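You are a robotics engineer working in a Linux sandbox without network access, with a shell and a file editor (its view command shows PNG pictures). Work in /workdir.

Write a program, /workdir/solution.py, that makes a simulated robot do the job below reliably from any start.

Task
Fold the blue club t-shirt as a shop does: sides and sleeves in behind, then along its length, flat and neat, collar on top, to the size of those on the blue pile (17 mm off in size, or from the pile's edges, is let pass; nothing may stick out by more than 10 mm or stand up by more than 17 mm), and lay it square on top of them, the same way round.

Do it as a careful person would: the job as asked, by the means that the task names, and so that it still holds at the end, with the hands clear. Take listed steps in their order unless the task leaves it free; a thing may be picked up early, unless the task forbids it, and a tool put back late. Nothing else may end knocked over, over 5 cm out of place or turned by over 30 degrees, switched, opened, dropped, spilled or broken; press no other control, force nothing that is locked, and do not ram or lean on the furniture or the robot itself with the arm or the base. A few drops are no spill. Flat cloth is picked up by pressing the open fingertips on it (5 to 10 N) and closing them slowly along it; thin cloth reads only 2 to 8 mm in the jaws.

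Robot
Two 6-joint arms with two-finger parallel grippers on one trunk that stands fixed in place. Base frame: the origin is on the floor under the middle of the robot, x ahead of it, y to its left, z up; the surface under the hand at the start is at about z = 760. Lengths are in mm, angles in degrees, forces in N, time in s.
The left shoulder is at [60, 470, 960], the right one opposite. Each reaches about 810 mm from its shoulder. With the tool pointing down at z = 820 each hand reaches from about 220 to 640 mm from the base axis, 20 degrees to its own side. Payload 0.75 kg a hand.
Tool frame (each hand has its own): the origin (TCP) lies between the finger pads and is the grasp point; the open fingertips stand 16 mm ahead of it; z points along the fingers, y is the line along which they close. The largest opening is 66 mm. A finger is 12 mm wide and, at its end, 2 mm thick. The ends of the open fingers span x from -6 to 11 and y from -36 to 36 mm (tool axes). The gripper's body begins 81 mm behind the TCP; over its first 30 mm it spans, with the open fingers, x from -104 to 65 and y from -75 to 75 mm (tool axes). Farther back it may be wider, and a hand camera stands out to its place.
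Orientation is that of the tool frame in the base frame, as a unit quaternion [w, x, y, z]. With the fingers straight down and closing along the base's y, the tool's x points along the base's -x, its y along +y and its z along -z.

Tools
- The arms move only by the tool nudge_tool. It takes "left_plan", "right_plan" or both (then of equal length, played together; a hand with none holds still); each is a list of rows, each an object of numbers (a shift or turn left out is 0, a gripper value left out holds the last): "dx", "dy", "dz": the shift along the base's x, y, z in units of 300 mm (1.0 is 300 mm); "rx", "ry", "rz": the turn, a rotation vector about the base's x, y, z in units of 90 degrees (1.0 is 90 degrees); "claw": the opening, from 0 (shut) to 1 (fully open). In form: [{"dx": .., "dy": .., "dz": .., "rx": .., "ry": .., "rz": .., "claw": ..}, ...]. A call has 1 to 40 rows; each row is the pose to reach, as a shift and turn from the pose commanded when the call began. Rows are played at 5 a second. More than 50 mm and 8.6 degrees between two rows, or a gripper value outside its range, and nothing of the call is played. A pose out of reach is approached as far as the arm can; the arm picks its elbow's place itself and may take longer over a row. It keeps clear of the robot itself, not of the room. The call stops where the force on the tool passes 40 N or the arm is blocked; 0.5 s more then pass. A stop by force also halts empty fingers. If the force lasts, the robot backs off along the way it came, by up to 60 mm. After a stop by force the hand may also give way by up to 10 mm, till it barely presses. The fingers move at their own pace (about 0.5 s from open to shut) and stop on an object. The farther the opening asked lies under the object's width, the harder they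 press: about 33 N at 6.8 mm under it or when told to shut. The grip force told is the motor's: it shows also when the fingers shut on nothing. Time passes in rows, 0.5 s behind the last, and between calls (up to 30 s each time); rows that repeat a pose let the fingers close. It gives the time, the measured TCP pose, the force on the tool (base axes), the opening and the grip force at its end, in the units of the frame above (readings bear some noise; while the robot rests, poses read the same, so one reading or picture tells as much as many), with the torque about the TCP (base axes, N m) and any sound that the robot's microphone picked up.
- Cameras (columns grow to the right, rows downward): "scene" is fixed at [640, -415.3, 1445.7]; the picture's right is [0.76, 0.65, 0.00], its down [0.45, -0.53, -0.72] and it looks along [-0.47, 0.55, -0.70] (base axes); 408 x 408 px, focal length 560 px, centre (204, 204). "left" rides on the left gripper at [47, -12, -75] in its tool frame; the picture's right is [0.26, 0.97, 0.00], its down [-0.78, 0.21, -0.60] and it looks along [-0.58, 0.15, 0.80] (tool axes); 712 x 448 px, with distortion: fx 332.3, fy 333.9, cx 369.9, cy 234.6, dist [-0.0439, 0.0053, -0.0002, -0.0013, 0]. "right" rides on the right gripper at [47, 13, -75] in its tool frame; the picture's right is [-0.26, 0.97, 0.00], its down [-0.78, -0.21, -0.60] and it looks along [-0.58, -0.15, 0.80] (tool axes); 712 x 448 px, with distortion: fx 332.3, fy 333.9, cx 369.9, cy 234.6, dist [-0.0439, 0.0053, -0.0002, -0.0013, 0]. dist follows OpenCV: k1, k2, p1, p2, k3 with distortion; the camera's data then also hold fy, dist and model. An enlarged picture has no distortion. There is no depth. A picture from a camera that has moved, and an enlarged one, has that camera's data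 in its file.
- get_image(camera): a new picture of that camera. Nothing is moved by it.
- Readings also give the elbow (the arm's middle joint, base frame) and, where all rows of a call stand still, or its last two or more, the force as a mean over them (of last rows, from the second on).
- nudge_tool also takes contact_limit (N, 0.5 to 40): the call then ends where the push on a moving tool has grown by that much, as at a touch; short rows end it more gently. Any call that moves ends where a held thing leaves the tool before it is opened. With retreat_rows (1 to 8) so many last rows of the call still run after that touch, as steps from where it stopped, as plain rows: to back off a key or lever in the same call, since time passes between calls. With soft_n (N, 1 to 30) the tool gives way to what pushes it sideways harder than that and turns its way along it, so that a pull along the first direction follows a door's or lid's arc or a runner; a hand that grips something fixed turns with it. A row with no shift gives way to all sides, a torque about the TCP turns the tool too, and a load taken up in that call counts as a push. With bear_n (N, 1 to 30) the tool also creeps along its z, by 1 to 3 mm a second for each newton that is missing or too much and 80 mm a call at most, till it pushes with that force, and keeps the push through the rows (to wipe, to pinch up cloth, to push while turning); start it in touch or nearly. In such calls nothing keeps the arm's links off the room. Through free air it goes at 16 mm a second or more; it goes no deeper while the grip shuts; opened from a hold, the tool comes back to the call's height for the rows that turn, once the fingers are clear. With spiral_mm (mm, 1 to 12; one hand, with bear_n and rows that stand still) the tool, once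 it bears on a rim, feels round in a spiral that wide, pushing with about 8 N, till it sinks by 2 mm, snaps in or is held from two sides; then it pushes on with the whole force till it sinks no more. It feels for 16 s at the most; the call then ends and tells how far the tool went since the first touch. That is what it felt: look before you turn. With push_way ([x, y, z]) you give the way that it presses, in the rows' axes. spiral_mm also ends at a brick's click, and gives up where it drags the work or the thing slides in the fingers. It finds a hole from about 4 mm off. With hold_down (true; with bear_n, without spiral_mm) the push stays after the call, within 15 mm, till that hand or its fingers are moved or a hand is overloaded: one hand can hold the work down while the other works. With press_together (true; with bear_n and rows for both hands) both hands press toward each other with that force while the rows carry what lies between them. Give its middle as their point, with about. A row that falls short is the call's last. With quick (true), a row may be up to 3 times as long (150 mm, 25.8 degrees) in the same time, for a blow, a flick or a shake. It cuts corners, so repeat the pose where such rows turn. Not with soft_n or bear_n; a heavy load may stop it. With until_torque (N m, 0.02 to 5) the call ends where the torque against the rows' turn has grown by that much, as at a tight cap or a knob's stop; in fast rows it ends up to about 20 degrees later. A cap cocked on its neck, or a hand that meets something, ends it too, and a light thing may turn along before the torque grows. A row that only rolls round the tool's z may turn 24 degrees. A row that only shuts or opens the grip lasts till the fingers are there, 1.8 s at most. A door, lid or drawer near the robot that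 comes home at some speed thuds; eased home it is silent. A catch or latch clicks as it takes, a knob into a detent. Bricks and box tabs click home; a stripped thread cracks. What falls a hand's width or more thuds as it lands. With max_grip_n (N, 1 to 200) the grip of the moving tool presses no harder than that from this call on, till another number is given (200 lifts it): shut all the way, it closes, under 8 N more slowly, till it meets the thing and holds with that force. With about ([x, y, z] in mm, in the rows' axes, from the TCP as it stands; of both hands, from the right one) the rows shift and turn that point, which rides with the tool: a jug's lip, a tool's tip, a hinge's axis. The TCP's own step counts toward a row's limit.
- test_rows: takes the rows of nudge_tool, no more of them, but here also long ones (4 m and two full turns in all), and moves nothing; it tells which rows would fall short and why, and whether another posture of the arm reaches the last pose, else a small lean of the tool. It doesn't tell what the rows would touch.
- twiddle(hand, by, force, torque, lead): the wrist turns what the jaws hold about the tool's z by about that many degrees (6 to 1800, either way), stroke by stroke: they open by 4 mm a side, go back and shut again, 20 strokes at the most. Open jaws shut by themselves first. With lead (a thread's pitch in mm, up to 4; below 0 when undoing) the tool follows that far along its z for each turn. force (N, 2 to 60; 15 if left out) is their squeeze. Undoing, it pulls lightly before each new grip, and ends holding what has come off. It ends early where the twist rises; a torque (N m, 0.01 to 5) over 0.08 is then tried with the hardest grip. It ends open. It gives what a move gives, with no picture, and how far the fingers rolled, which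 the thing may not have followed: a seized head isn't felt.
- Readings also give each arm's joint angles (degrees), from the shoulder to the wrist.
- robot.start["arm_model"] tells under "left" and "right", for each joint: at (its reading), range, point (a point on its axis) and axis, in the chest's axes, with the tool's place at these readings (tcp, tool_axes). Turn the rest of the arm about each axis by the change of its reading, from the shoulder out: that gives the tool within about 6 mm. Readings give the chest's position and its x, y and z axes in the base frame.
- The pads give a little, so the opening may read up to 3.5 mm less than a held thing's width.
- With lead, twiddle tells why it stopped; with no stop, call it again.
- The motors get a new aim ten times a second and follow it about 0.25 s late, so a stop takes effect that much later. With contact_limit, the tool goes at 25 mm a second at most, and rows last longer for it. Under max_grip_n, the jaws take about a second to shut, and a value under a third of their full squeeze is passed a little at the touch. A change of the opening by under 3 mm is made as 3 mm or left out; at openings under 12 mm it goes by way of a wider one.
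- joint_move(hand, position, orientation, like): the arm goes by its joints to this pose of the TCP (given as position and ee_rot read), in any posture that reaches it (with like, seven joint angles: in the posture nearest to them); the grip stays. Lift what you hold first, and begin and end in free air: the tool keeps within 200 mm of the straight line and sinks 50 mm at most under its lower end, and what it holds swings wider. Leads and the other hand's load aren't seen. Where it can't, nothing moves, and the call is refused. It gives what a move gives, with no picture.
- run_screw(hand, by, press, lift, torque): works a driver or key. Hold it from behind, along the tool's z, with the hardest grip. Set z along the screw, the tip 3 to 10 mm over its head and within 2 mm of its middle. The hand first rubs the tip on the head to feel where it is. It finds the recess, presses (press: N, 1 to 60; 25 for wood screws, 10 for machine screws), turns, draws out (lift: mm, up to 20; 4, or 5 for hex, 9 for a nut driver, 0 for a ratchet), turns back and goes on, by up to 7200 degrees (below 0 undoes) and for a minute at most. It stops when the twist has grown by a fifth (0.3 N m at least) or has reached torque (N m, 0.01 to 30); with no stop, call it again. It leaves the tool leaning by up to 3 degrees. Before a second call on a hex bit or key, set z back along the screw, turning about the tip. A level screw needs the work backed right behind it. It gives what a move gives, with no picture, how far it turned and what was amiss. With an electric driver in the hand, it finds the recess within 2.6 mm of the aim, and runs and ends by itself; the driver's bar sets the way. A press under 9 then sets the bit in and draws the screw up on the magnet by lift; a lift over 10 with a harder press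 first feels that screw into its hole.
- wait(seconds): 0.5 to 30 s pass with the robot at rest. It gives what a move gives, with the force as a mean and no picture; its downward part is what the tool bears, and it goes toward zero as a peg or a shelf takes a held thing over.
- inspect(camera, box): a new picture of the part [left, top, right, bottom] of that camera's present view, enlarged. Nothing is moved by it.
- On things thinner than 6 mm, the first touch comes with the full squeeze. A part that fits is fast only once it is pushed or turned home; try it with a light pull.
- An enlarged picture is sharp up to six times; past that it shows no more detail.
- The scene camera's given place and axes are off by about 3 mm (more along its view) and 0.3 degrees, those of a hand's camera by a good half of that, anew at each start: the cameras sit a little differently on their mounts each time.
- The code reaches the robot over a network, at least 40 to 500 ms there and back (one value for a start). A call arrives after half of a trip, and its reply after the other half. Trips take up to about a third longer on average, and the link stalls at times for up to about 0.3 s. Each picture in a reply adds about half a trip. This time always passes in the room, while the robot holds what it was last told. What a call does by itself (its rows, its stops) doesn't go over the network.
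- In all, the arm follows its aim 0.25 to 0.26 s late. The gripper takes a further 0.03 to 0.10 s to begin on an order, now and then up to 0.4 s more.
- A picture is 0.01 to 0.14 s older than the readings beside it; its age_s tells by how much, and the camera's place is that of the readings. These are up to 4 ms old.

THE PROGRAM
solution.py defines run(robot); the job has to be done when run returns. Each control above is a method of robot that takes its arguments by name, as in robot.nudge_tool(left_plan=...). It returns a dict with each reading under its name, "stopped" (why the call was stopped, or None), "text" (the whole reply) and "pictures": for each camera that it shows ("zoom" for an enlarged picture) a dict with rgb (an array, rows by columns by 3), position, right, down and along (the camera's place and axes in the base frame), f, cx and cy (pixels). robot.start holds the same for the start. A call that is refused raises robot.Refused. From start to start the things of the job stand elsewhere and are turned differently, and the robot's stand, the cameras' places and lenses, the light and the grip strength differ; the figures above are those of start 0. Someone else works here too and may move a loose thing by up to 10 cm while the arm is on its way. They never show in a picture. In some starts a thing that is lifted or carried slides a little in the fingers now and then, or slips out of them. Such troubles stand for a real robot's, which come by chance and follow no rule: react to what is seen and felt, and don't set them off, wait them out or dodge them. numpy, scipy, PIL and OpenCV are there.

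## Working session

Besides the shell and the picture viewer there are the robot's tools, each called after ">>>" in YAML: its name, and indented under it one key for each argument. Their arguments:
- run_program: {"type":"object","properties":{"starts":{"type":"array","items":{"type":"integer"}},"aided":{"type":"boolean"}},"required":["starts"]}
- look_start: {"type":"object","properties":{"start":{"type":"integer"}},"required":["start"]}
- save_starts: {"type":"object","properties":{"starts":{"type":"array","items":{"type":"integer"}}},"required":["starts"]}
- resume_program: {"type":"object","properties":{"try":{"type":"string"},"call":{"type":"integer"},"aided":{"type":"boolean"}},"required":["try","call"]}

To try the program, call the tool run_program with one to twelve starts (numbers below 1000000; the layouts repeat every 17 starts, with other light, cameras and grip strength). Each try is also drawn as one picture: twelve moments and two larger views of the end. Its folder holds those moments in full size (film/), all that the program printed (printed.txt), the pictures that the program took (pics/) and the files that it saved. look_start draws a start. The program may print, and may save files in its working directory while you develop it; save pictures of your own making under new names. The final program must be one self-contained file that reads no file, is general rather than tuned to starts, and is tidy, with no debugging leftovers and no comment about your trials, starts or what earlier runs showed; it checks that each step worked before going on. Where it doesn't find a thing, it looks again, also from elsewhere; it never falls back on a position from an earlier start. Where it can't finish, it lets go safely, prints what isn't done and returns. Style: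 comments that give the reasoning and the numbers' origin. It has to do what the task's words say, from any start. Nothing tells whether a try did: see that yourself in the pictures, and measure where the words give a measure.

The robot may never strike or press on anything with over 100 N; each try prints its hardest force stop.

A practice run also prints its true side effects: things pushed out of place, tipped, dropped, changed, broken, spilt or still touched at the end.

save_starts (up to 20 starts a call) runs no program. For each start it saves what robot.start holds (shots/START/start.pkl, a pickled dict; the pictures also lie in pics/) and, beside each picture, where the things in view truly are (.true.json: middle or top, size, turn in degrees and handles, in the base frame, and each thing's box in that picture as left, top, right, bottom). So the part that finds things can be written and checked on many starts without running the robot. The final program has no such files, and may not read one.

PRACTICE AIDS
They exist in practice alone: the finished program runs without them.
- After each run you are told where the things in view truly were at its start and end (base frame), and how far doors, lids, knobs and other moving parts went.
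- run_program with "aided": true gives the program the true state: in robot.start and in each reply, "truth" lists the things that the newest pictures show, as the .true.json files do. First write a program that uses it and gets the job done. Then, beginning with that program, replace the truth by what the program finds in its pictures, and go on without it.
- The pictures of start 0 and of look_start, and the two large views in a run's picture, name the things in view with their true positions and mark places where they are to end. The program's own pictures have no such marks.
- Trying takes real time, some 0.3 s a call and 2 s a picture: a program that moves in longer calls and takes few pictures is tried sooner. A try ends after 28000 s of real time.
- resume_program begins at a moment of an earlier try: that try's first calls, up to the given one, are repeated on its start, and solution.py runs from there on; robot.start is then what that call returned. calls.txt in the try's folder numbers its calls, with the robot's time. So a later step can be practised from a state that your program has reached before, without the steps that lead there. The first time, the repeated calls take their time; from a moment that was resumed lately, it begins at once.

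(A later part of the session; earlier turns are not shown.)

```bash
cd /workdir && sed -n 38,130p src/c_arm.py; cat src/d_sight.py
```

```text
class Pose:
    """Where the fingertips truly are to be, with the tool's axes and the opening in mm."""

    def __init__(self, tip, axes, opening=None):
        self.tip, self.axes, self.opening = np.array(tip, float), axes, opening

    def shifted(self, by, opening=None):
        return Pose(self.tip + by, self.axes, opening)

    def facing(self):
        """The way that a ridge of cloth between the jaws runs, in degrees."""
        return bearing(-across(self.axes[:2, 1]))

    def steps_to(self, other, step, turn):
        angle = np.degrees(norm(rotvec(other.axes @ self.axes.T)))
        return int(np.ceil(max(1, norm(other.tip - self.tip) / step, angle / turn)))

    def toward(self, other, share):
        turn = rot(rotvec(other.axes @ self.axes.T) * share)
        opening = other.opening
        if opening is not None and self.opening is not None:
            opening = self.opening + (opening - self.opening) * share
        return Pose(self.tip + (other.tip - self.tip) * share, turn @ self.axes, opening)


class Arm:
    """One arm's geometry, and the gap between its readings and the truth."""

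    def __init__(self, name, start):
        self.name = name
        model = start["arm_model"][name]
        points = np.array(model["point"]) + start["chest position"]
        self.shoulder = points[1]
        self.upper, self.fore = norm(points[3] - points[1]), norm(points[5] - points[3])
        self.hand = norm(np.array(model["tcp"]) + start["chest position"] - points[5])
        self.most_shoulder, self.most_bend = model["range"][1][1], model["range"][5][1]
        self.sightings = []
        self.moves = 0
        self.pile = None                       # the frame of the one thing that stands in the way
        self.read(start)
        self.aim = Pose(self.tcp, self.axes)   # the robot's aim, as a reading
        self.strain = np.zeros(3)              # where in its play each big joint rests
        self.offset = np.zeros(6)              # the usual gap from reading to aim, play apart
        self.rest = np.zeros(6)                # that gap after the last move

    def read(self, reply):
        w, x, y, z = reply[self.name + "_ee_rot"]
        self.tcp = np.array(reply[self.name + "_position"], float)
        self.axes = Rotation.from_quat([x, y, z, w]).as_matrix()
        self.opening = reply[self.name + "_grip_width"]
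        self.joints = reply[self.name + "_joint angles"]

    def jacobian(self, tcp, axes):
        """How the tool moves and turns with each of the six joints, elbow up."""
        wrist = tcp - axes[:, 2] * self.hand
        out = unit(wrist - self.shoulder)
        span = min(norm(wrist - self.shoulder), self.upper + self.fore - 0.1)
        pitch = unit([-out[1], out[0], 0.0])
        along = (self.upper ** 2 - self.fore ** 2 + span ** 2) / (2 * span)
        elbow = self.shoulder + out * along + np.cross(out, pitch) * np.sqrt(self.upper ** 2 - along ** 2)
        forearm = unit(wrist - elbow)
        bend = np.cross(forearm, axes[:, 2])
        bend = unit(bend * np.sign(bend @ pitch + 0.3 * norm(bend)) + 0.05 * pitch)
        points = np.array([self.shoulder, self.shoulder, elbow, wrist, wrist, wrist])
        directions = np.array([UP, pitch, pitch, forearm, bend, axes[:, 2]])
        return np.vstack([np.cross(directions, tcp - points).T, directions.T])

    def aims_for(self, readings, offset):
        """Aims that bring the tool to these readings: each joint is led on by its play."""
        aims, last = [], self.tcp - self.axes[:, 2] * self.hand
        for pose in readings:
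            jacobian = self.jacobian(pose.tip, pose.axes)[:, :3]
            wrist = pose.tip - pose.axes[:, 2] * self.hand
            levers = jacobian[:3] + np.cross(jacobian[3:].T, wrist - pose.tip).T
            turns = np.linalg.solve(levers.T @ levers + 10.0 ** 2 * np.eye(3), levers.T @ (wrist - last))
            moving = np.abs(turns) * np.linalg.norm(levers, axis=0) > 0.7
            self.strain = np.where(moving, PLAY * np.sign(turns), self.strain)
            lead = jacobian @ self.strain + offset
            aims.append(Pose(pose.tip + lead[:3], rot(lead[3:]) @ pose.axes, pose.opening))
            last = wrist
        return aims

    def likely_aim(self, stopped):
        """The robot's aim after a move that has ended early; a stop puts it back at the tool."""
        lead = (self.jacobian(self.tcp, self.axes)[:, :3] @ self.strain + self.offset) * (not stopped)
        return Pose(self.tcp + lead[:3], rot(lead[3:]) @ self.axes)

    def arrived(self, aim, offset, trust):
        """Learn from where a move has ended."""
        self.moves += 1
        self.aim = aim

# ---------------------------------------------------------------- what lies on the table

BLUE = 0.15   # the shirts' blueness is over 0.3 even in shade; that of the cover and the print is under 0.05

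# Shapes are in mm: (toward the collar, to the left of that). The pile's were measured on its top shirt.
PILE_TOP = 42.0
PILE_LENGTH, PILE_WIDTH = 222.0, 180.0


def mirrored(half):
    """A whole outline from its left half."""
    half = np.array(half, float)
    return np.vstack([half, half[::-1] * (1, -1)])


PILE_OUTLINE = mirrored([(-110, 70), (-102, 83), (-75, 87), (80, 90), (90, 84), (99, 61), (108, 50), (98, 20)])
PILE_PRINT = mirrored([(-80, 12), (-55, 12), (2, 36)])


def cells_in(polygon):
    mask = np.zeros(GRID_SHAPE, np.uint8)
    cv2.fillPoly(mask, [np.int32(np.round(to_cells(polygon) * 8))], 1, shift=3)
    return mask > 0


def sample(image, xy):
    """Values of a top view at table points."""
    cells = to_cells(xy)
    return ndimage.map_coordinates(image.astype(np.float32), [cells[..., 1], cells[..., 0]], order=1, mode="nearest")


def depth_in(mask):
    """Distance from the mask's rim in mm, positive inside."""
    inside, outside = (cv2.distanceTransform(m.astype(np.uint8), cv2.DIST_L2, 5) for m in (mask, ~mask))
    return np.where(mask, inside - 0.5, 0.5 - outside) * CELL


def largest_part(mask):
    count, labels, stats, _ = cv2.connectedComponentsWithStats(mask.astype(np.uint8))
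    return labels == 1 + np.argmax(stats[1:, cv2.CC_STAT_AREA]) if count > 1 else mask


def along_rim(polygon, spacing=6.0):
    """Evenly spaced points on a polygon."""
    pieces = zip(polygon, np.roll(polygon, -1, 0))
    return np.vstack([np.linspace(a, b, max(1, int(norm(b - a) / spacing)), endpoint=False) for a, b in pieces])


class Frame:
    """A place on the table with a heading in degrees."""

    def __init__(self, origin, angle):
        self.origin, self.angle = np.array(origin, float), float(angle)
        self.axes = np.array([heading(angle), across(heading(angle))])

    def __call__(self, points):
        return self.origin + np.asarray(points, float) @ self.axes

    def local(self, xy):
        return (np.asarray(xy, float)[..., :2] - self.origin) @ self.axes.T


def search_shape(evidence, polygons, rim):
    """The frame in which a shape (an outline, then its holes) covers most of the evidence (-1 to 1) and
    least of it lies just outside the points of its `rim`; with the share that agrees."""
    coarse = 4
    small = cv2.resize(evidence.astype(np.float32), None, fx=1 / coarse, fy=1 / coarse, interpolation=cv2.INTER_AREA)
    size, middle = CELL * coarse, (polygons[0].min(0) + polygons[0].max(0)) / 2
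    half = int(np.linalg.norm(polygons[0] - middle, axis=1).max() / size) + 6
    best = (-np.inf, None)
    for angle in range(0, 360, 4):
        turned = Frame((half, half), angle)
        body, band = np.zeros((2, 2 * half + 1, 2 * half + 1), np.uint8)
        cv2.fillPoly(body, [np.int32(np.round(turned((p - middle) / size)[:, ::-1] * 8)) for p in polygons], 1, shift=3)
        band[tuple(np.int32(np.round(turned((rim - middle) / size))).T)] = 1
        weights = np.float32(np.where(grow(band, 3), 2.0 * body - 1, 0.3 * body))
        scores = cv2.filter2D(small, -1, weights / np.abs(weights).sum(), borderType=cv2.BORDER_CONSTANT)
        _, score, _, cell = cv2.minMaxLoc(scores)
        if score > best[0]:
            place = Frame(from_cells((np.array(cell) + 0.5) * coarse - 0.5), angle)
            best = (score, Frame(place(-middle), angle))
    return best


def snap(frame, points, mask, seen, scale=3.0):
    """Move a frame till its points lie on the mask's rim; points far from the rim count little."""
    depth, known = depth_in(mask), shrink(seen, 3)

    def moved(x):
        return Frame(frame.origin + x[:2] * 10, frame.angle + x[2] * 3)

    points = points[sample(known, frame(points)) > 0.5]
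    if len(points) < 10:
        return frame
    return moved(least_squares(lambda x: sample(depth, moved(x)(points)), np.zeros(3), loss="cauchy",
                               f_scale=scale, diff_step=None, x_scale=1.0, jac="3-point").x)


def table_edge(views):
    """The x at which the red cover begins; the table's edge runs along y."""
    colours, seen = top_view(views)
    colours = colours.astype(np.float32) + 5
    red = (colours[..., 0] > 2 * colours[..., 1]) & (colours[..., 0] > 1.6 * colours[..., 2])
    middle = np.abs(GRID_XY[0, :, 1] - 150) < 350
    share = red[:, middle].sum(1) / np.maximum(seen[:, middle].sum(1), 50)
    covered = np.flatnonzero(ndimage.minimum_filter1d(share, 15, origin=-7) > 0.04)
    if not len(covered):
        raise Trouble("the table's edge is not in view")
    return float(GRID_XY[covered[0], 0, 0])


def blue_in(views, height):
    """Where the views show blue at this height, and where they show anything."""
    colours, seen = top_view(views, height)
    return (blueness(cv2.GaussianBlur(colours, (0, 0), 0.8)) > BLUE) & seen, seen


def find_pile(views):
    """The frame of the pile's top shirt, by its outline and its print; None if it is not in view."""
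    blue, seen = blue_in(views, PILE_TOP - 5)
    score, frame = search_shape(2.0 * blue - seen, [PILE_OUTLINE, PILE_PRINT], np.vstack([along_rim(PILE_OUTLINE), along_rim(PILE_PRINT)]))
    print('DBG pile score', round(score, 2))
    if score < 0.55:
        return None
    solid = ndimage.binary_fill_holes(shrink(grow(blue, 5), 5))
    return snap(frame, along_rim(PILE_OUTLINE), solid, seen)


class Sight:
    """The loose shirt from above: its outline, and its print."""

    def __init__(self, views, pile, height=6.0):
        self.views, self.height = views, height
        votes = np.zeros(GRID_SHAPE, np.float32)
        self.seen = np.zeros(GRID_SHAPE, bool)
        for view in views:
            colours, seen, coarse = view.from_above(height)
            if pile is not None:
                seen &= ~self.behind(pile, view, height)
            tint = blueness(cv2.GaussianBlur(colours, (0, 0), 0.8))
            # A raised fold hides the cover from one side only, so red that is seen outweighs blue.
            # Grey may be cover, but also print, deep shade or an arm.
            light = colours.max(2)
            blue = tint > BLUE * np.clip(light / 70, 0.35, 1)   # in deep shade all colours fade
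            vote = np.where(blue, 1.0, np.where(tint < -0.25, -4.0, -0.9 * (light > 60)))
            votes += seen * vote / np.maximum(coarse, 0.7) ** 3
            self.seen |= seen
        self.blue = grow(shrink(votes > 0, 1), 1)
        # The print is white: gaps of its size within the blue are cloth too.
        self.cloth = ndimage.binary_fill_holes(largest_part(shrink(grow(self.blue, 4), 4)))
        self.area = self.cloth.sum() * CELL ** 2
        self.points = GRID_XY[self.cloth].astype(float)
        self.depth = depth_in(self.cloth)

    @staticmethod
    def behind(pile, view, height):
        """The cells that the pile hides from a camera; its lower shirt may stand out by 15 mm."""
        corners = pile(mirrored([(-PILE_LENGTH / 2 - 12, PILE_WIDTH / 2 + 15), (PILE_LENGTH / 2 + 15, PILE_WIDTH / 2 + 15)]))
        above = view.place[2] - TABLE_Z
        shadow = view.place[:2] + (corners - view.place[:2]) * (above - height) / (above - PILE_TOP)
        return cells_in(cv2.convexHull(np.float32(np.vstack([corners, shadow])))[:, 0])

    def tip(self, way, inset=15.0):
        """The spot just inside the cloth's farthest end in this direction, and the way that end points."""
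        inner = self.points[sample(self.depth, self.points) > 4]
        end = inner[np.argmax(inner @ way)]
        near = self.points[np.linalg.norm(self.points - end, axis=1) < 40]
        out = unit(end - near.mean(0))
        return end - out * (inset - 5), out

    def corner(self, near, out, radius):
        """The cloth's corner that points toward `out`, within `radius` of `near`; None if there is none."""
        inner = self.points[sample(self.depth, self.points) > 3]
        inner = inner[np.linalg.norm(inner - near, axis=1) < radius + 8]
        corner = inner[np.argmax(inner @ out)] + out * 4 if len(inner) else None
        return corner if len(inner) and norm(corner - near) < radius else None

    def ends(self):
        """The two tips that lie farthest apart, the left one first."""
        hull = cv2.convexHull(np.float32(self.points))[:, 0].astype(float)
        gaps = hull[:, None] - hull
        way = unit(gaps[np.unravel_index(np.argmax(np.linalg.norm(gaps, axis=2)), gaps.shape[:2])])
        way = way * np.sign(way[1] or 1)
        return self.tip(way), self.tip(-way)

    def reach(self, point, way, most=70.0):
        """How far the cloth goes on from a point in this direction; negative if it ends before the point."""
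        steps = np.arange(-most, most, 0.5)
        inside = sample(self.depth, point + np.outer(steps, way)) > 0
        return float(steps[np.flatnonzero(inside)[-1]]) if inside.any() else -most

    def agrees(self, view, pile, spot):
        """Whether a closer picture still shows the cloth round this spot where it was."""
        close = Sight([view], pile)
        zone = close.seen & self.seen & (np.linalg.norm(GRID_XY - spot[:2].astype(np.float32), axis=2) < 90)
        wrong = zone & ((close.blue & (self.depth < -14)) | (~close.blue & shrink(self.blue, 8)))
        return wrong.sum() < 0.12 * zone.sum() + 30


# The shirt as it lies flat, from the middle of its hem; measured on pictures of it.
SHIRT = mirrored([(0, 157), (242, 159), (236, 200), (315, 248), (372, 165), (408, 72), (424, 53), (412, 35)])
SHIRT_PRINT = mirrored([(200, 55), (228, 55), (322, 45)])
SHIRT_LENGTH, SHIRT_SIDE = 424.0, 157.0
SLEEVE_TIP = SHIRT[3]


def cut(polygon, point, away):
    """What is left of a polygon when all beyond `point`, in the direction `away`, is taken off."""
    beyond = (polygon - point) @ np.asarray(away, float)
    kept = []
    for a, b, over_a, over_b in zip(polygon, np.roll(polygon, -1, 0), beyond, np.roll(beyond, -1)):
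        if over_a <= 0:
            kept.append(a)
        if over_a * over_b < 0:
            kept.append(a + (b - a) * over_a / (over_a - over_b))
    return np.array(kept)


def between(left, right):
    """The shirt between two lines along it."""
    return cut(cut(SHIRT, (0, left), (0, 1)), (0, right), (0, -1))


class Lie:
    """Where a flat part of the shirt lies. Only its true edges are fitted, unless it is `whole`."""

    def __init__(self, sight, part, whole=False):
        rim = along_rim(part)
        rim = rim[[whole or cv2.pointPolygonTest(np.float32(SHIRT), tuple(point), True) < 1.5 for point in rim]]
        _, frame = search_shape(2.0 * sight.cloth - sight.seen, [part], rim)
        self.frame = frame = snap(frame, rim, sight.cloth, sight.seen)
        self.misfit = float(np.minimum(np.abs(sample(sight.depth, frame(rim))), 15).mean())
        # Only the front bears a print.
        self.front = (cells_in(frame(SHIRT_PRINT)) & sight.cloth & ~sight.blue).sum() * CELL ** 2 > 200


def flat_side(sight):
    """The lie of a sleeve with its shoulder and the collar, and its side (1 or -1); None if none lies flat."""
    part = np.vstack([SHIRT[1:11], [(380, -60), (330, 10), (260, 110)]])
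    lie, side = min(((Lie(sight, part * (1, side)), side) for side in (1, -1)), key=lambda known: known[0].misfit)
    print('DBG side', round(lie.misfit, 1), side, lie.front, round(lie.frame.angle))
    return (lie, side) if lie.misfit < 3.8 else None   # mm; true fits are off by 1 to 3.5, false ones by 4 and more
```

```bash
cd /workdir && cat src/e_cloth.py src/g_pile.py
```

```text
# ---------------------------------------------------------------- handling cloth

# Hand poses (x, y, height, facing, lean) whose pictures together show the whole work place,
# and those that show the pile's side of the table.
OVER_SHIRT = {"left": (325, 195, 420, -60, 0), "right": (350, -445, 435, 105, -12)}
OVER_PILE = {"left": (290, 400, 420, -15, -4), "right": (374, -300, 400, 10, -8)}


def outlook(places, ahead=0.0):
    return {hand: Pose(at((x + ahead, y), height), tool_axes(facing, lean), JAWS)
            for hand, (x, y, height, facing, lean) in places.items()}


def both(opening):
    return dict.fromkeys(HANDS, opening)


class Bench:
    """The table with the pile on it, and the plain moves of work with cloth."""

    def __init__(self, robot):
        self.rig = rig = Rig(robot)
        pictures = robot.start["pictures"]
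        views = [View(pictures["scene"], "scene")] + [rig.view(hand, pictures[hand]) for hand in HANDS]
        for places in (OVER_PILE, OVER_SHIRT):
            rig.go(outlook(places))
            views += [rig.look(hand) for hand in HANDS]
        rig.map = TableMap(views)
        for hand, view in zip(HANDS, views[-2:]):
            rig.arms[hand].note(view)
        self.edge = table_edge(views)
        self.set_pile(find_pile(views[-4:]))
        self.sight = Sight(views[-2:], self.pile)

    def set_pile(self, frame):
        self.pile = frame
        for arm in self.rig.arms.values():
            arm.pile = frame

    def look(self, hands):
        """Pictures from these hands; what they show of the cover for the first time extends the map."""
        views = [self.rig.look(hand) for hand in hands]
        for view in views:
            if view.located:
                self.rig.map.add(view, only_new=True)
        return views

    def survey(self, height=6.0):
        """Look at the shirt from above with both hands; its widest part is so high."""
        self.rig.go(outlook(OVER_SHIRT, 0.9 * max(0.0, self.edge - 240)))
        self.sight = Sight(self.look(HANDS), self.pile, height)
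        return self.sight

    def stances(self, grips, spin=0.0, most=MOST_TURN):
        """Poses for pinches (for each hand a spot, and the way that the ridge is to run) after which the
        wrists can still turn by `spin`; None if they are out of reach."""
        if any(spot is None for spot, _ in grips.values()):
            return None
        turns = (-MOST_TURN - min(spin, 0), most - max(spin, 0))
        return self.rig.stances({hand: (at(spot), ridge, turns) for hand, (spot, ridge) in grips.items()})

    def take(self, choose, openings, least=0.3, height=1.5):
        """Pinch the cloth at the poses that `choose` picks from the sight; a miss is followed by a fresh look."""
        for miss in range(3):
            poses = choose()
            if poses is None:
                raise Trouble("the cloth is out of reach")
            if self.pinch(poses, openings, height - 2 * miss):
                if all(least < self.rig.arms[hand].opening < 22 for hand in poses):
                    return
                self.let_go(openings)
            self.survey(self.sight.height)
        raise Trouble("the fingers got no hold of the cloth")

    def pinch(self, poses, openings, height):
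        """Shut the fingers on the table at these poses, unless a look from close by shows the shirt moved."""
        rig = self.rig
        rig.go({**outlook(OVER_PILE), **{hand: pose.shifted(UP * 75, JAWS) for hand, pose in poses.items()}})
        if not all([self.sight.agrees(rig.look(hand), self.pile, pose.tip) for hand, pose in poses.items()]):
            print('DBG moved')
            return False
        rig.go({hand: pose.shifted(UP * (height + 26), openings[hand]) for hand, pose in poses.items()})
        for above in (20.0, 0.0):
            rig.settle({hand: pose.tip + UP * (height + above) for hand, pose in poses.items()}, tries=1)
        rig.grip(dict.fromkeys(poses, 0.0), **({"max_grip_n": self.squeeze} if self.squeeze else {}))
        print('DBG pinch', {h: (rig.pose(h).tip - p.tip, rig.arms[h].opening, round(p.facing()), round(np.degrees(np.arccos(min(1, -p.axes[2, 2]))))) for h, p in poses.items()})
        return True

    def check_hold(self, hands):
        for hand in hands:
            if self.rig.arms[hand].opening < 0.2:   # empty jaws read 0, two layers of cloth about 2
                raise Trouble("the cloth has slipped from the %s hand" % hand)

    def let_go(self, openings, onward=None):
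        """Open the fingers and lift them. At the end of a fold the hands move `onward` as they open, so
        that the rear fingers don't push the fold back but stroke the pinched ends flat."""
        rig = self.rig
        if onward is None or self.sweep is None:
            rig.grip(openings)
        else:
            rig.grip(dict.fromkeys(openings, 13.0))
            rig.go(*({hand: rig.pose(hand).shifted(np.r_[onward * (opening / 2 - 6 + more), 0.2 * more + 1], opening)
                      for hand, opening in openings.items()} for more in (0, self.sweep)), step=9, fine=True)
        rig.go({hand: rig.pose(hand).shifted(UP * 90) for hand in openings})

    def put_down(self):
        """After a mishap: lower whatever the hands still hold onto the free part of the table, and let go."""
        arms = self.rig.arms
        holding = [hand for hand in HANDS if 0.2 <= arms[hand].opening < 22]
        try:
            tips = {hand: self.rig.pose(hand).tip for hand in holding}
            if holding and max(tip[2] for tip in tips.values()) > TABLE_Z + 40:
                middle = np.mean(list(tips.values()), 0)
                shift = np.array([self.edge + 150, min(middle[1], -80.0), middle[2]]) - middle
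                self.rig.go(*({hand: arms[hand].upright(np.r_[(tip + shift)[:2], z]) for hand, tip in tips.items()}
                              for z in (max(middle[2], TABLE_Z + 200), TABLE_Z + 35)), linked=True)
        finally:
            self.let_go(both(40.0))

    def lay_line(self, start, end):
        """Hang the shirt from the right hand and lay it in a line: its farthest corner comes to lie free."""
        rig = self.rig
        lifted = rig.pose("right").shifted(UP * 100)
        rig.go({"right": lifted}, {"right": Pose(at(start, 540), tool_axes(5))}, stay=3)
        self.check_hold(["right"])
        rig.go(*({"right": Pose(tip, tool_axes(5))} for tip in (at(start, 510), at(end + unit(start - end) * 60, 30), at(end, 18))))
        self.let_go({"right": 30.0})


class Hold:
    """The shirt in both hands. Moves are given in a frame that goes with the shirt, and the wrists turn with it.

    A place is (frame, d, n, height); each of the last three is one number, or one for each hand.
    """

    def __init__(self, bench, frame):
        self.bench, self.rig, self.angle = bench, bench.rig, frame.angle
        poses = [self.rig.pose(hand) for hand in HANDS]
        self.d, self.n = frame.local([pose.tip for pose in poses]).T
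        straights = [bearing(pose.tip - self.rig.arms[hand].shoulder) for hand, pose in zip(HANDS, poses)]
        self.facings = [straight + wrap(pose.facing() - straight) for straight, pose in zip(straights, poses)]

    def grips(self, frame, *place):
        """For each hand: the hand's name, its arm, where its fingertips are, and its turn."""
        for hand, facing, d, n, height in zip(HANDS, self.facings, *(np.broadcast_to(value, 2) for value in place)):
            arm, tip = self.rig.arms[hand], at(frame((d, n)), height)
            turn = facing + wrap(frame.angle - self.angle) - bearing(tip - arm.shoulder)
            yield hand, arm, tip, np.clip(turn, -MOST_TURN, MOST_TURN)

    def poses(self, *place):
        return {hand: arm.upright(tip, None, turn) for hand, arm, tip, turn in self.grips(*place)}

    def move(self, *places, **options):
        self.rig.go(*(self.poses(*place) for place in places), linked=True, **options)
        self.bench.check_hold(HANDS)

    def lower(self, *places, step=18.0):
        """The same, slowly, and ending just at the last place with the fingertips level if they can be."""
        last = self.rig.stances({hand: (tip, bearing(tip - arm.shoulder) + turn, np.clip((turn - 30, turn + 30), -MOST_TURN, MOST_TURN))
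                                 for hand, arm, tip, turn in self.grips(*places[-1])}) or self.poses(*places[-1])
        self.rig.go(*(self.poses(*place) for place in places[:-1]), last, linked=True, step=step)
        self.rig.settle({hand: pose.tip for hand, pose in last.items()}, 2.5, 1)
        print('DBG lowered', {h: (self.rig.pose(h).tip - p.tip, self.rig.arms[h].opening, round(p.facing()), round(np.degrees(np.arccos(min(1, -p.axes[2, 2]))))) for h, p in last.items()})
        self.bench.check_hold(HANDS)

# ---------------------------------------------------------------- the pile

SHARPEST = 0.24   # degrees a millimetre: two fingertips steer the pile round a radius of 240 mm


def pushed(poses, face, length, turn):
    """Where piles (rows of x, y, angle) get by an arc; `face` is the push's way from the collar's, in degrees."""
    way = np.radians(poses[..., 2] + face + turn / 2)
    return poses + np.stack(np.broadcast_arrays(length * np.cos(way), length * np.sin(way), turn), -1)


def points_of(poses, points):
    """Points of the pile for each of many poses: an array of poses by points by x and y."""
    cos, sin = (f(np.radians(poses[:, 2:])) for f in (np.cos, np.sin))
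    d, n = np.asarray(points, float).T
    return np.stack([poses[:, :1] + d * cos - n * sin, poses[:, 1:2] + d * sin + n * cos], -1)


def pose_of(frame):
    return np.r_[frame.origin, wrap(frame.angle)]


class Mover(Folder):

    def see_pile(self):
        """Find the pile afresh from straight above it."""
        views = []
        for turn in (40, -40):
            self.rig.go({"left": self.rig.arms["left"].gaze(at(self.pile.origin, PILE_TOP), turn, -15, 420)})
            views += self.look(["left"])
        self.pile_views = views
        frame = find_pile(views)
        if frame is None:
            raise Trouble("the pile is not in view")
        self.set_pile(frame)
        print('DBG pile', pose_of(frame), pile_truth())

    def push(self, face, length, turn):
        """Push the pile along an arc with both open fingertips, low on one of its sides."""
        rig, start = self.rig, pose_of(self.pile)
        half = (PILE_WIDTH if face % 180 else PILE_LENGTH) / 2 + 8
        self.set_pile(None)

        def behind(share, gap, height):
            pile = pushed(start, face, length * share, turn * share)
            tip = at(pile[:2] - heading(pile[2] + face) * (half + gap), height)
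            # Pushing toward its own shoulder the hand goes backward, as the wrist can't roll that far.
            facing = pile[2] + face
            backward = abs(wrap(facing - bearing(tip - rig.arms["left"].shoulder))) > 125
            return {"left": Pose(tip, tool_axes(facing + 180 * backward, 0 if backward else 10), JAWS)}

        def low():
            """The height that leaves the lower fingertip 3 mm over the table, after a look at the cover."""
            located = rig.look("left").located
            print('DBG low', located, rig.pose("left").tip, 33 * rig.pose("left").axes[2, 1])
            return 3.0 + 33 * abs(rig.pose("left").axes[2, 1])

        done = 0.0
        try:
            rig.go(behind(0, 35, 120), behind(0, 35, 55))
            low()
            rig.go(behind(0, 35, 24))
            height = low()
            rig.settle({"left": behind(0, 28, height + 1)["left"].tip}, 2, 1)
            for part in np.array_split(np.linspace(0, 1, 2 + int(length / 20)), 1 + int(length / 80)):
                rig.go(*(behind(share, 0, height) for share in part), step=12, fine=True)
                height, done = low(), part[-1]
        except Trouble as trouble:   # the next look at the pile tells how far it has got
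            print('TROUBLE in push', trouble)
        end = pushed(start, face, length * done, turn * done)
        back = np.r_[-heading(end[2] + face), 0.0]
        rig.go(*({"left": rig.pose("left").shifted(back * away + UP * up)} for away, up in ((22, 8), (35, 120))))
        print('DBG pushed', face, length, turn, end)
        self.set_pile(Frame(end[:2], end[2]))

    def next_push(self, miss, barred):
        """The first of the one or two pushes that leave the least `miss` (mm, for rows of poses)."""
        legs = np.array([(face, length, length * SHARPEST * steer) for face in (0, 90, 180, 270)
                         for length in np.arange(0, 310, 10.0) for steer in np.linspace(-1, 1, 9 if length else 1)])
        effort = 0.02 * legs[:, 1] + 0.05 * np.abs(legs[:, 2]) + 3 * (legs[:, 1] > 0)
        first = pushed(pose_of(self.pile), *legs.T)
        best = (np.inf, None)
        for i in np.flatnonzero((barred(first) <= 0) & (legs[:, 1] > 0)):
            ends = pushed(first[i], *legs.T)
            best = min(best, (effort[i] + np.min(effort + miss(ends) + np.maximum(barred(ends), 0)), i))
        return legs[best[1]]

    def bring_within_reach(self, left_end):
        shoulder = self.rig.arms["right"].shoulder[:2]
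        box = mirrored([(-111, 92), (111, 92)])

        def barred(poses):
            corners = points_of(poses, box)
            return np.maximum(self.edge + 10 - corners[..., 0].min(1), left_end + 30 - corners[..., 1].min(1))

        def miss(poses, reach=715.0):
            return np.maximum(np.linalg.norm(points_of(poses, [(70, -66)])[:, 0] - shoulder, axis=1) - reach, 0)

        for _ in range(5):
            if miss(pose_of(self.pile)[None], 745.0)[0] <= 0:
                return
            self.push(*self.next_push(miss, barred))
            self.see_pile()
        raise Trouble("the pile could not be brought within reach")

    def stack(self):
        packets = []

        def choose():
            frame, length = self.packet()
            packets.append((frame, length))
            ns = np.clip(self.sides(frame, length - np.array([70, 60, 50])).mean(0) + (21, -21), -68, 68)
            ds = [self.end(frame, length - 12, 1, n + np.array([-6, 0, 6])).mean() - self.inset for n in ns]
            return self.stances({hand: (frame((d, n)), frame.angle + 90) for hand, d, n in zip(HANDS, ds, ns)},
                                wrap(self.pile.angle + 180 - frame.angle) + 35, 90)

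        self.take(choose, both(self.bite), 1.5, -1.0)
        (lying, length), pile = packets[-1], self.pile
        hold = Hold(self, lying)
        n, free = hold.n + (-2, 2), hold.d - self.bite / 2 + 4
        print('DBG flip hold', hold.d, hold.n, 'length', length, 'free', free)
        # From the fold's place on the pile toward the robot: the packet is laid at negative d, on its other face.
        laid = Frame(pile((-length / 2, 0)), pile.angle + 180)
        middle = Frame((lying.origin + laid.origin) / 2, lying.angle + wrap(laid.angle - lying.angle) / 2)
        hold.move((lying, hold.d - 5, n, 45), (lying, 0.7 * free, n, 0.8 * free), (lying, 0.35 * free, n, free + 20),
                  (lying, 30, n, free + PILE_TOP + 25), step=20, stay=1)
        hold.move((middle, 20, n, free + PILE_TOP + 25), (laid, 0, n, free + PILE_TOP + 15), step=22, stay=3)
        dbg_hang(self, 'hang')
        hold.lower(*((laid, -free * ahead, n, PILE_TOP + free * up + 15) for ahead, up in
                     ((0.05, 0.9), (0.4, 0.78), (0.72, 0.5), (0.92, 0.22), (1.0, 0.03))))
        dump_views('laid', self.look(HANDS), edge=self.edge)
        self.let_go(both(self.bite), pile.axes[0])

    def bring_home(self, home):
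        box = mirrored([(-111, 92), (111, 92)])

        def barred(poses):
            return self.edge + 5 - points_of(poses, box)[..., 0].min(1)

        def miss(poses):
            return np.linalg.norm(poses[:, :2] - home[:2], axis=1) + 1.5 * np.abs(wrap(poses[:, 2] - home[2]))

        for _ in range(3):
            if miss(pose_of(self.pile)[None])[0] <= 30:
                return
            self.push(*self.next_push(miss, barred))
            self.see_pile()
```

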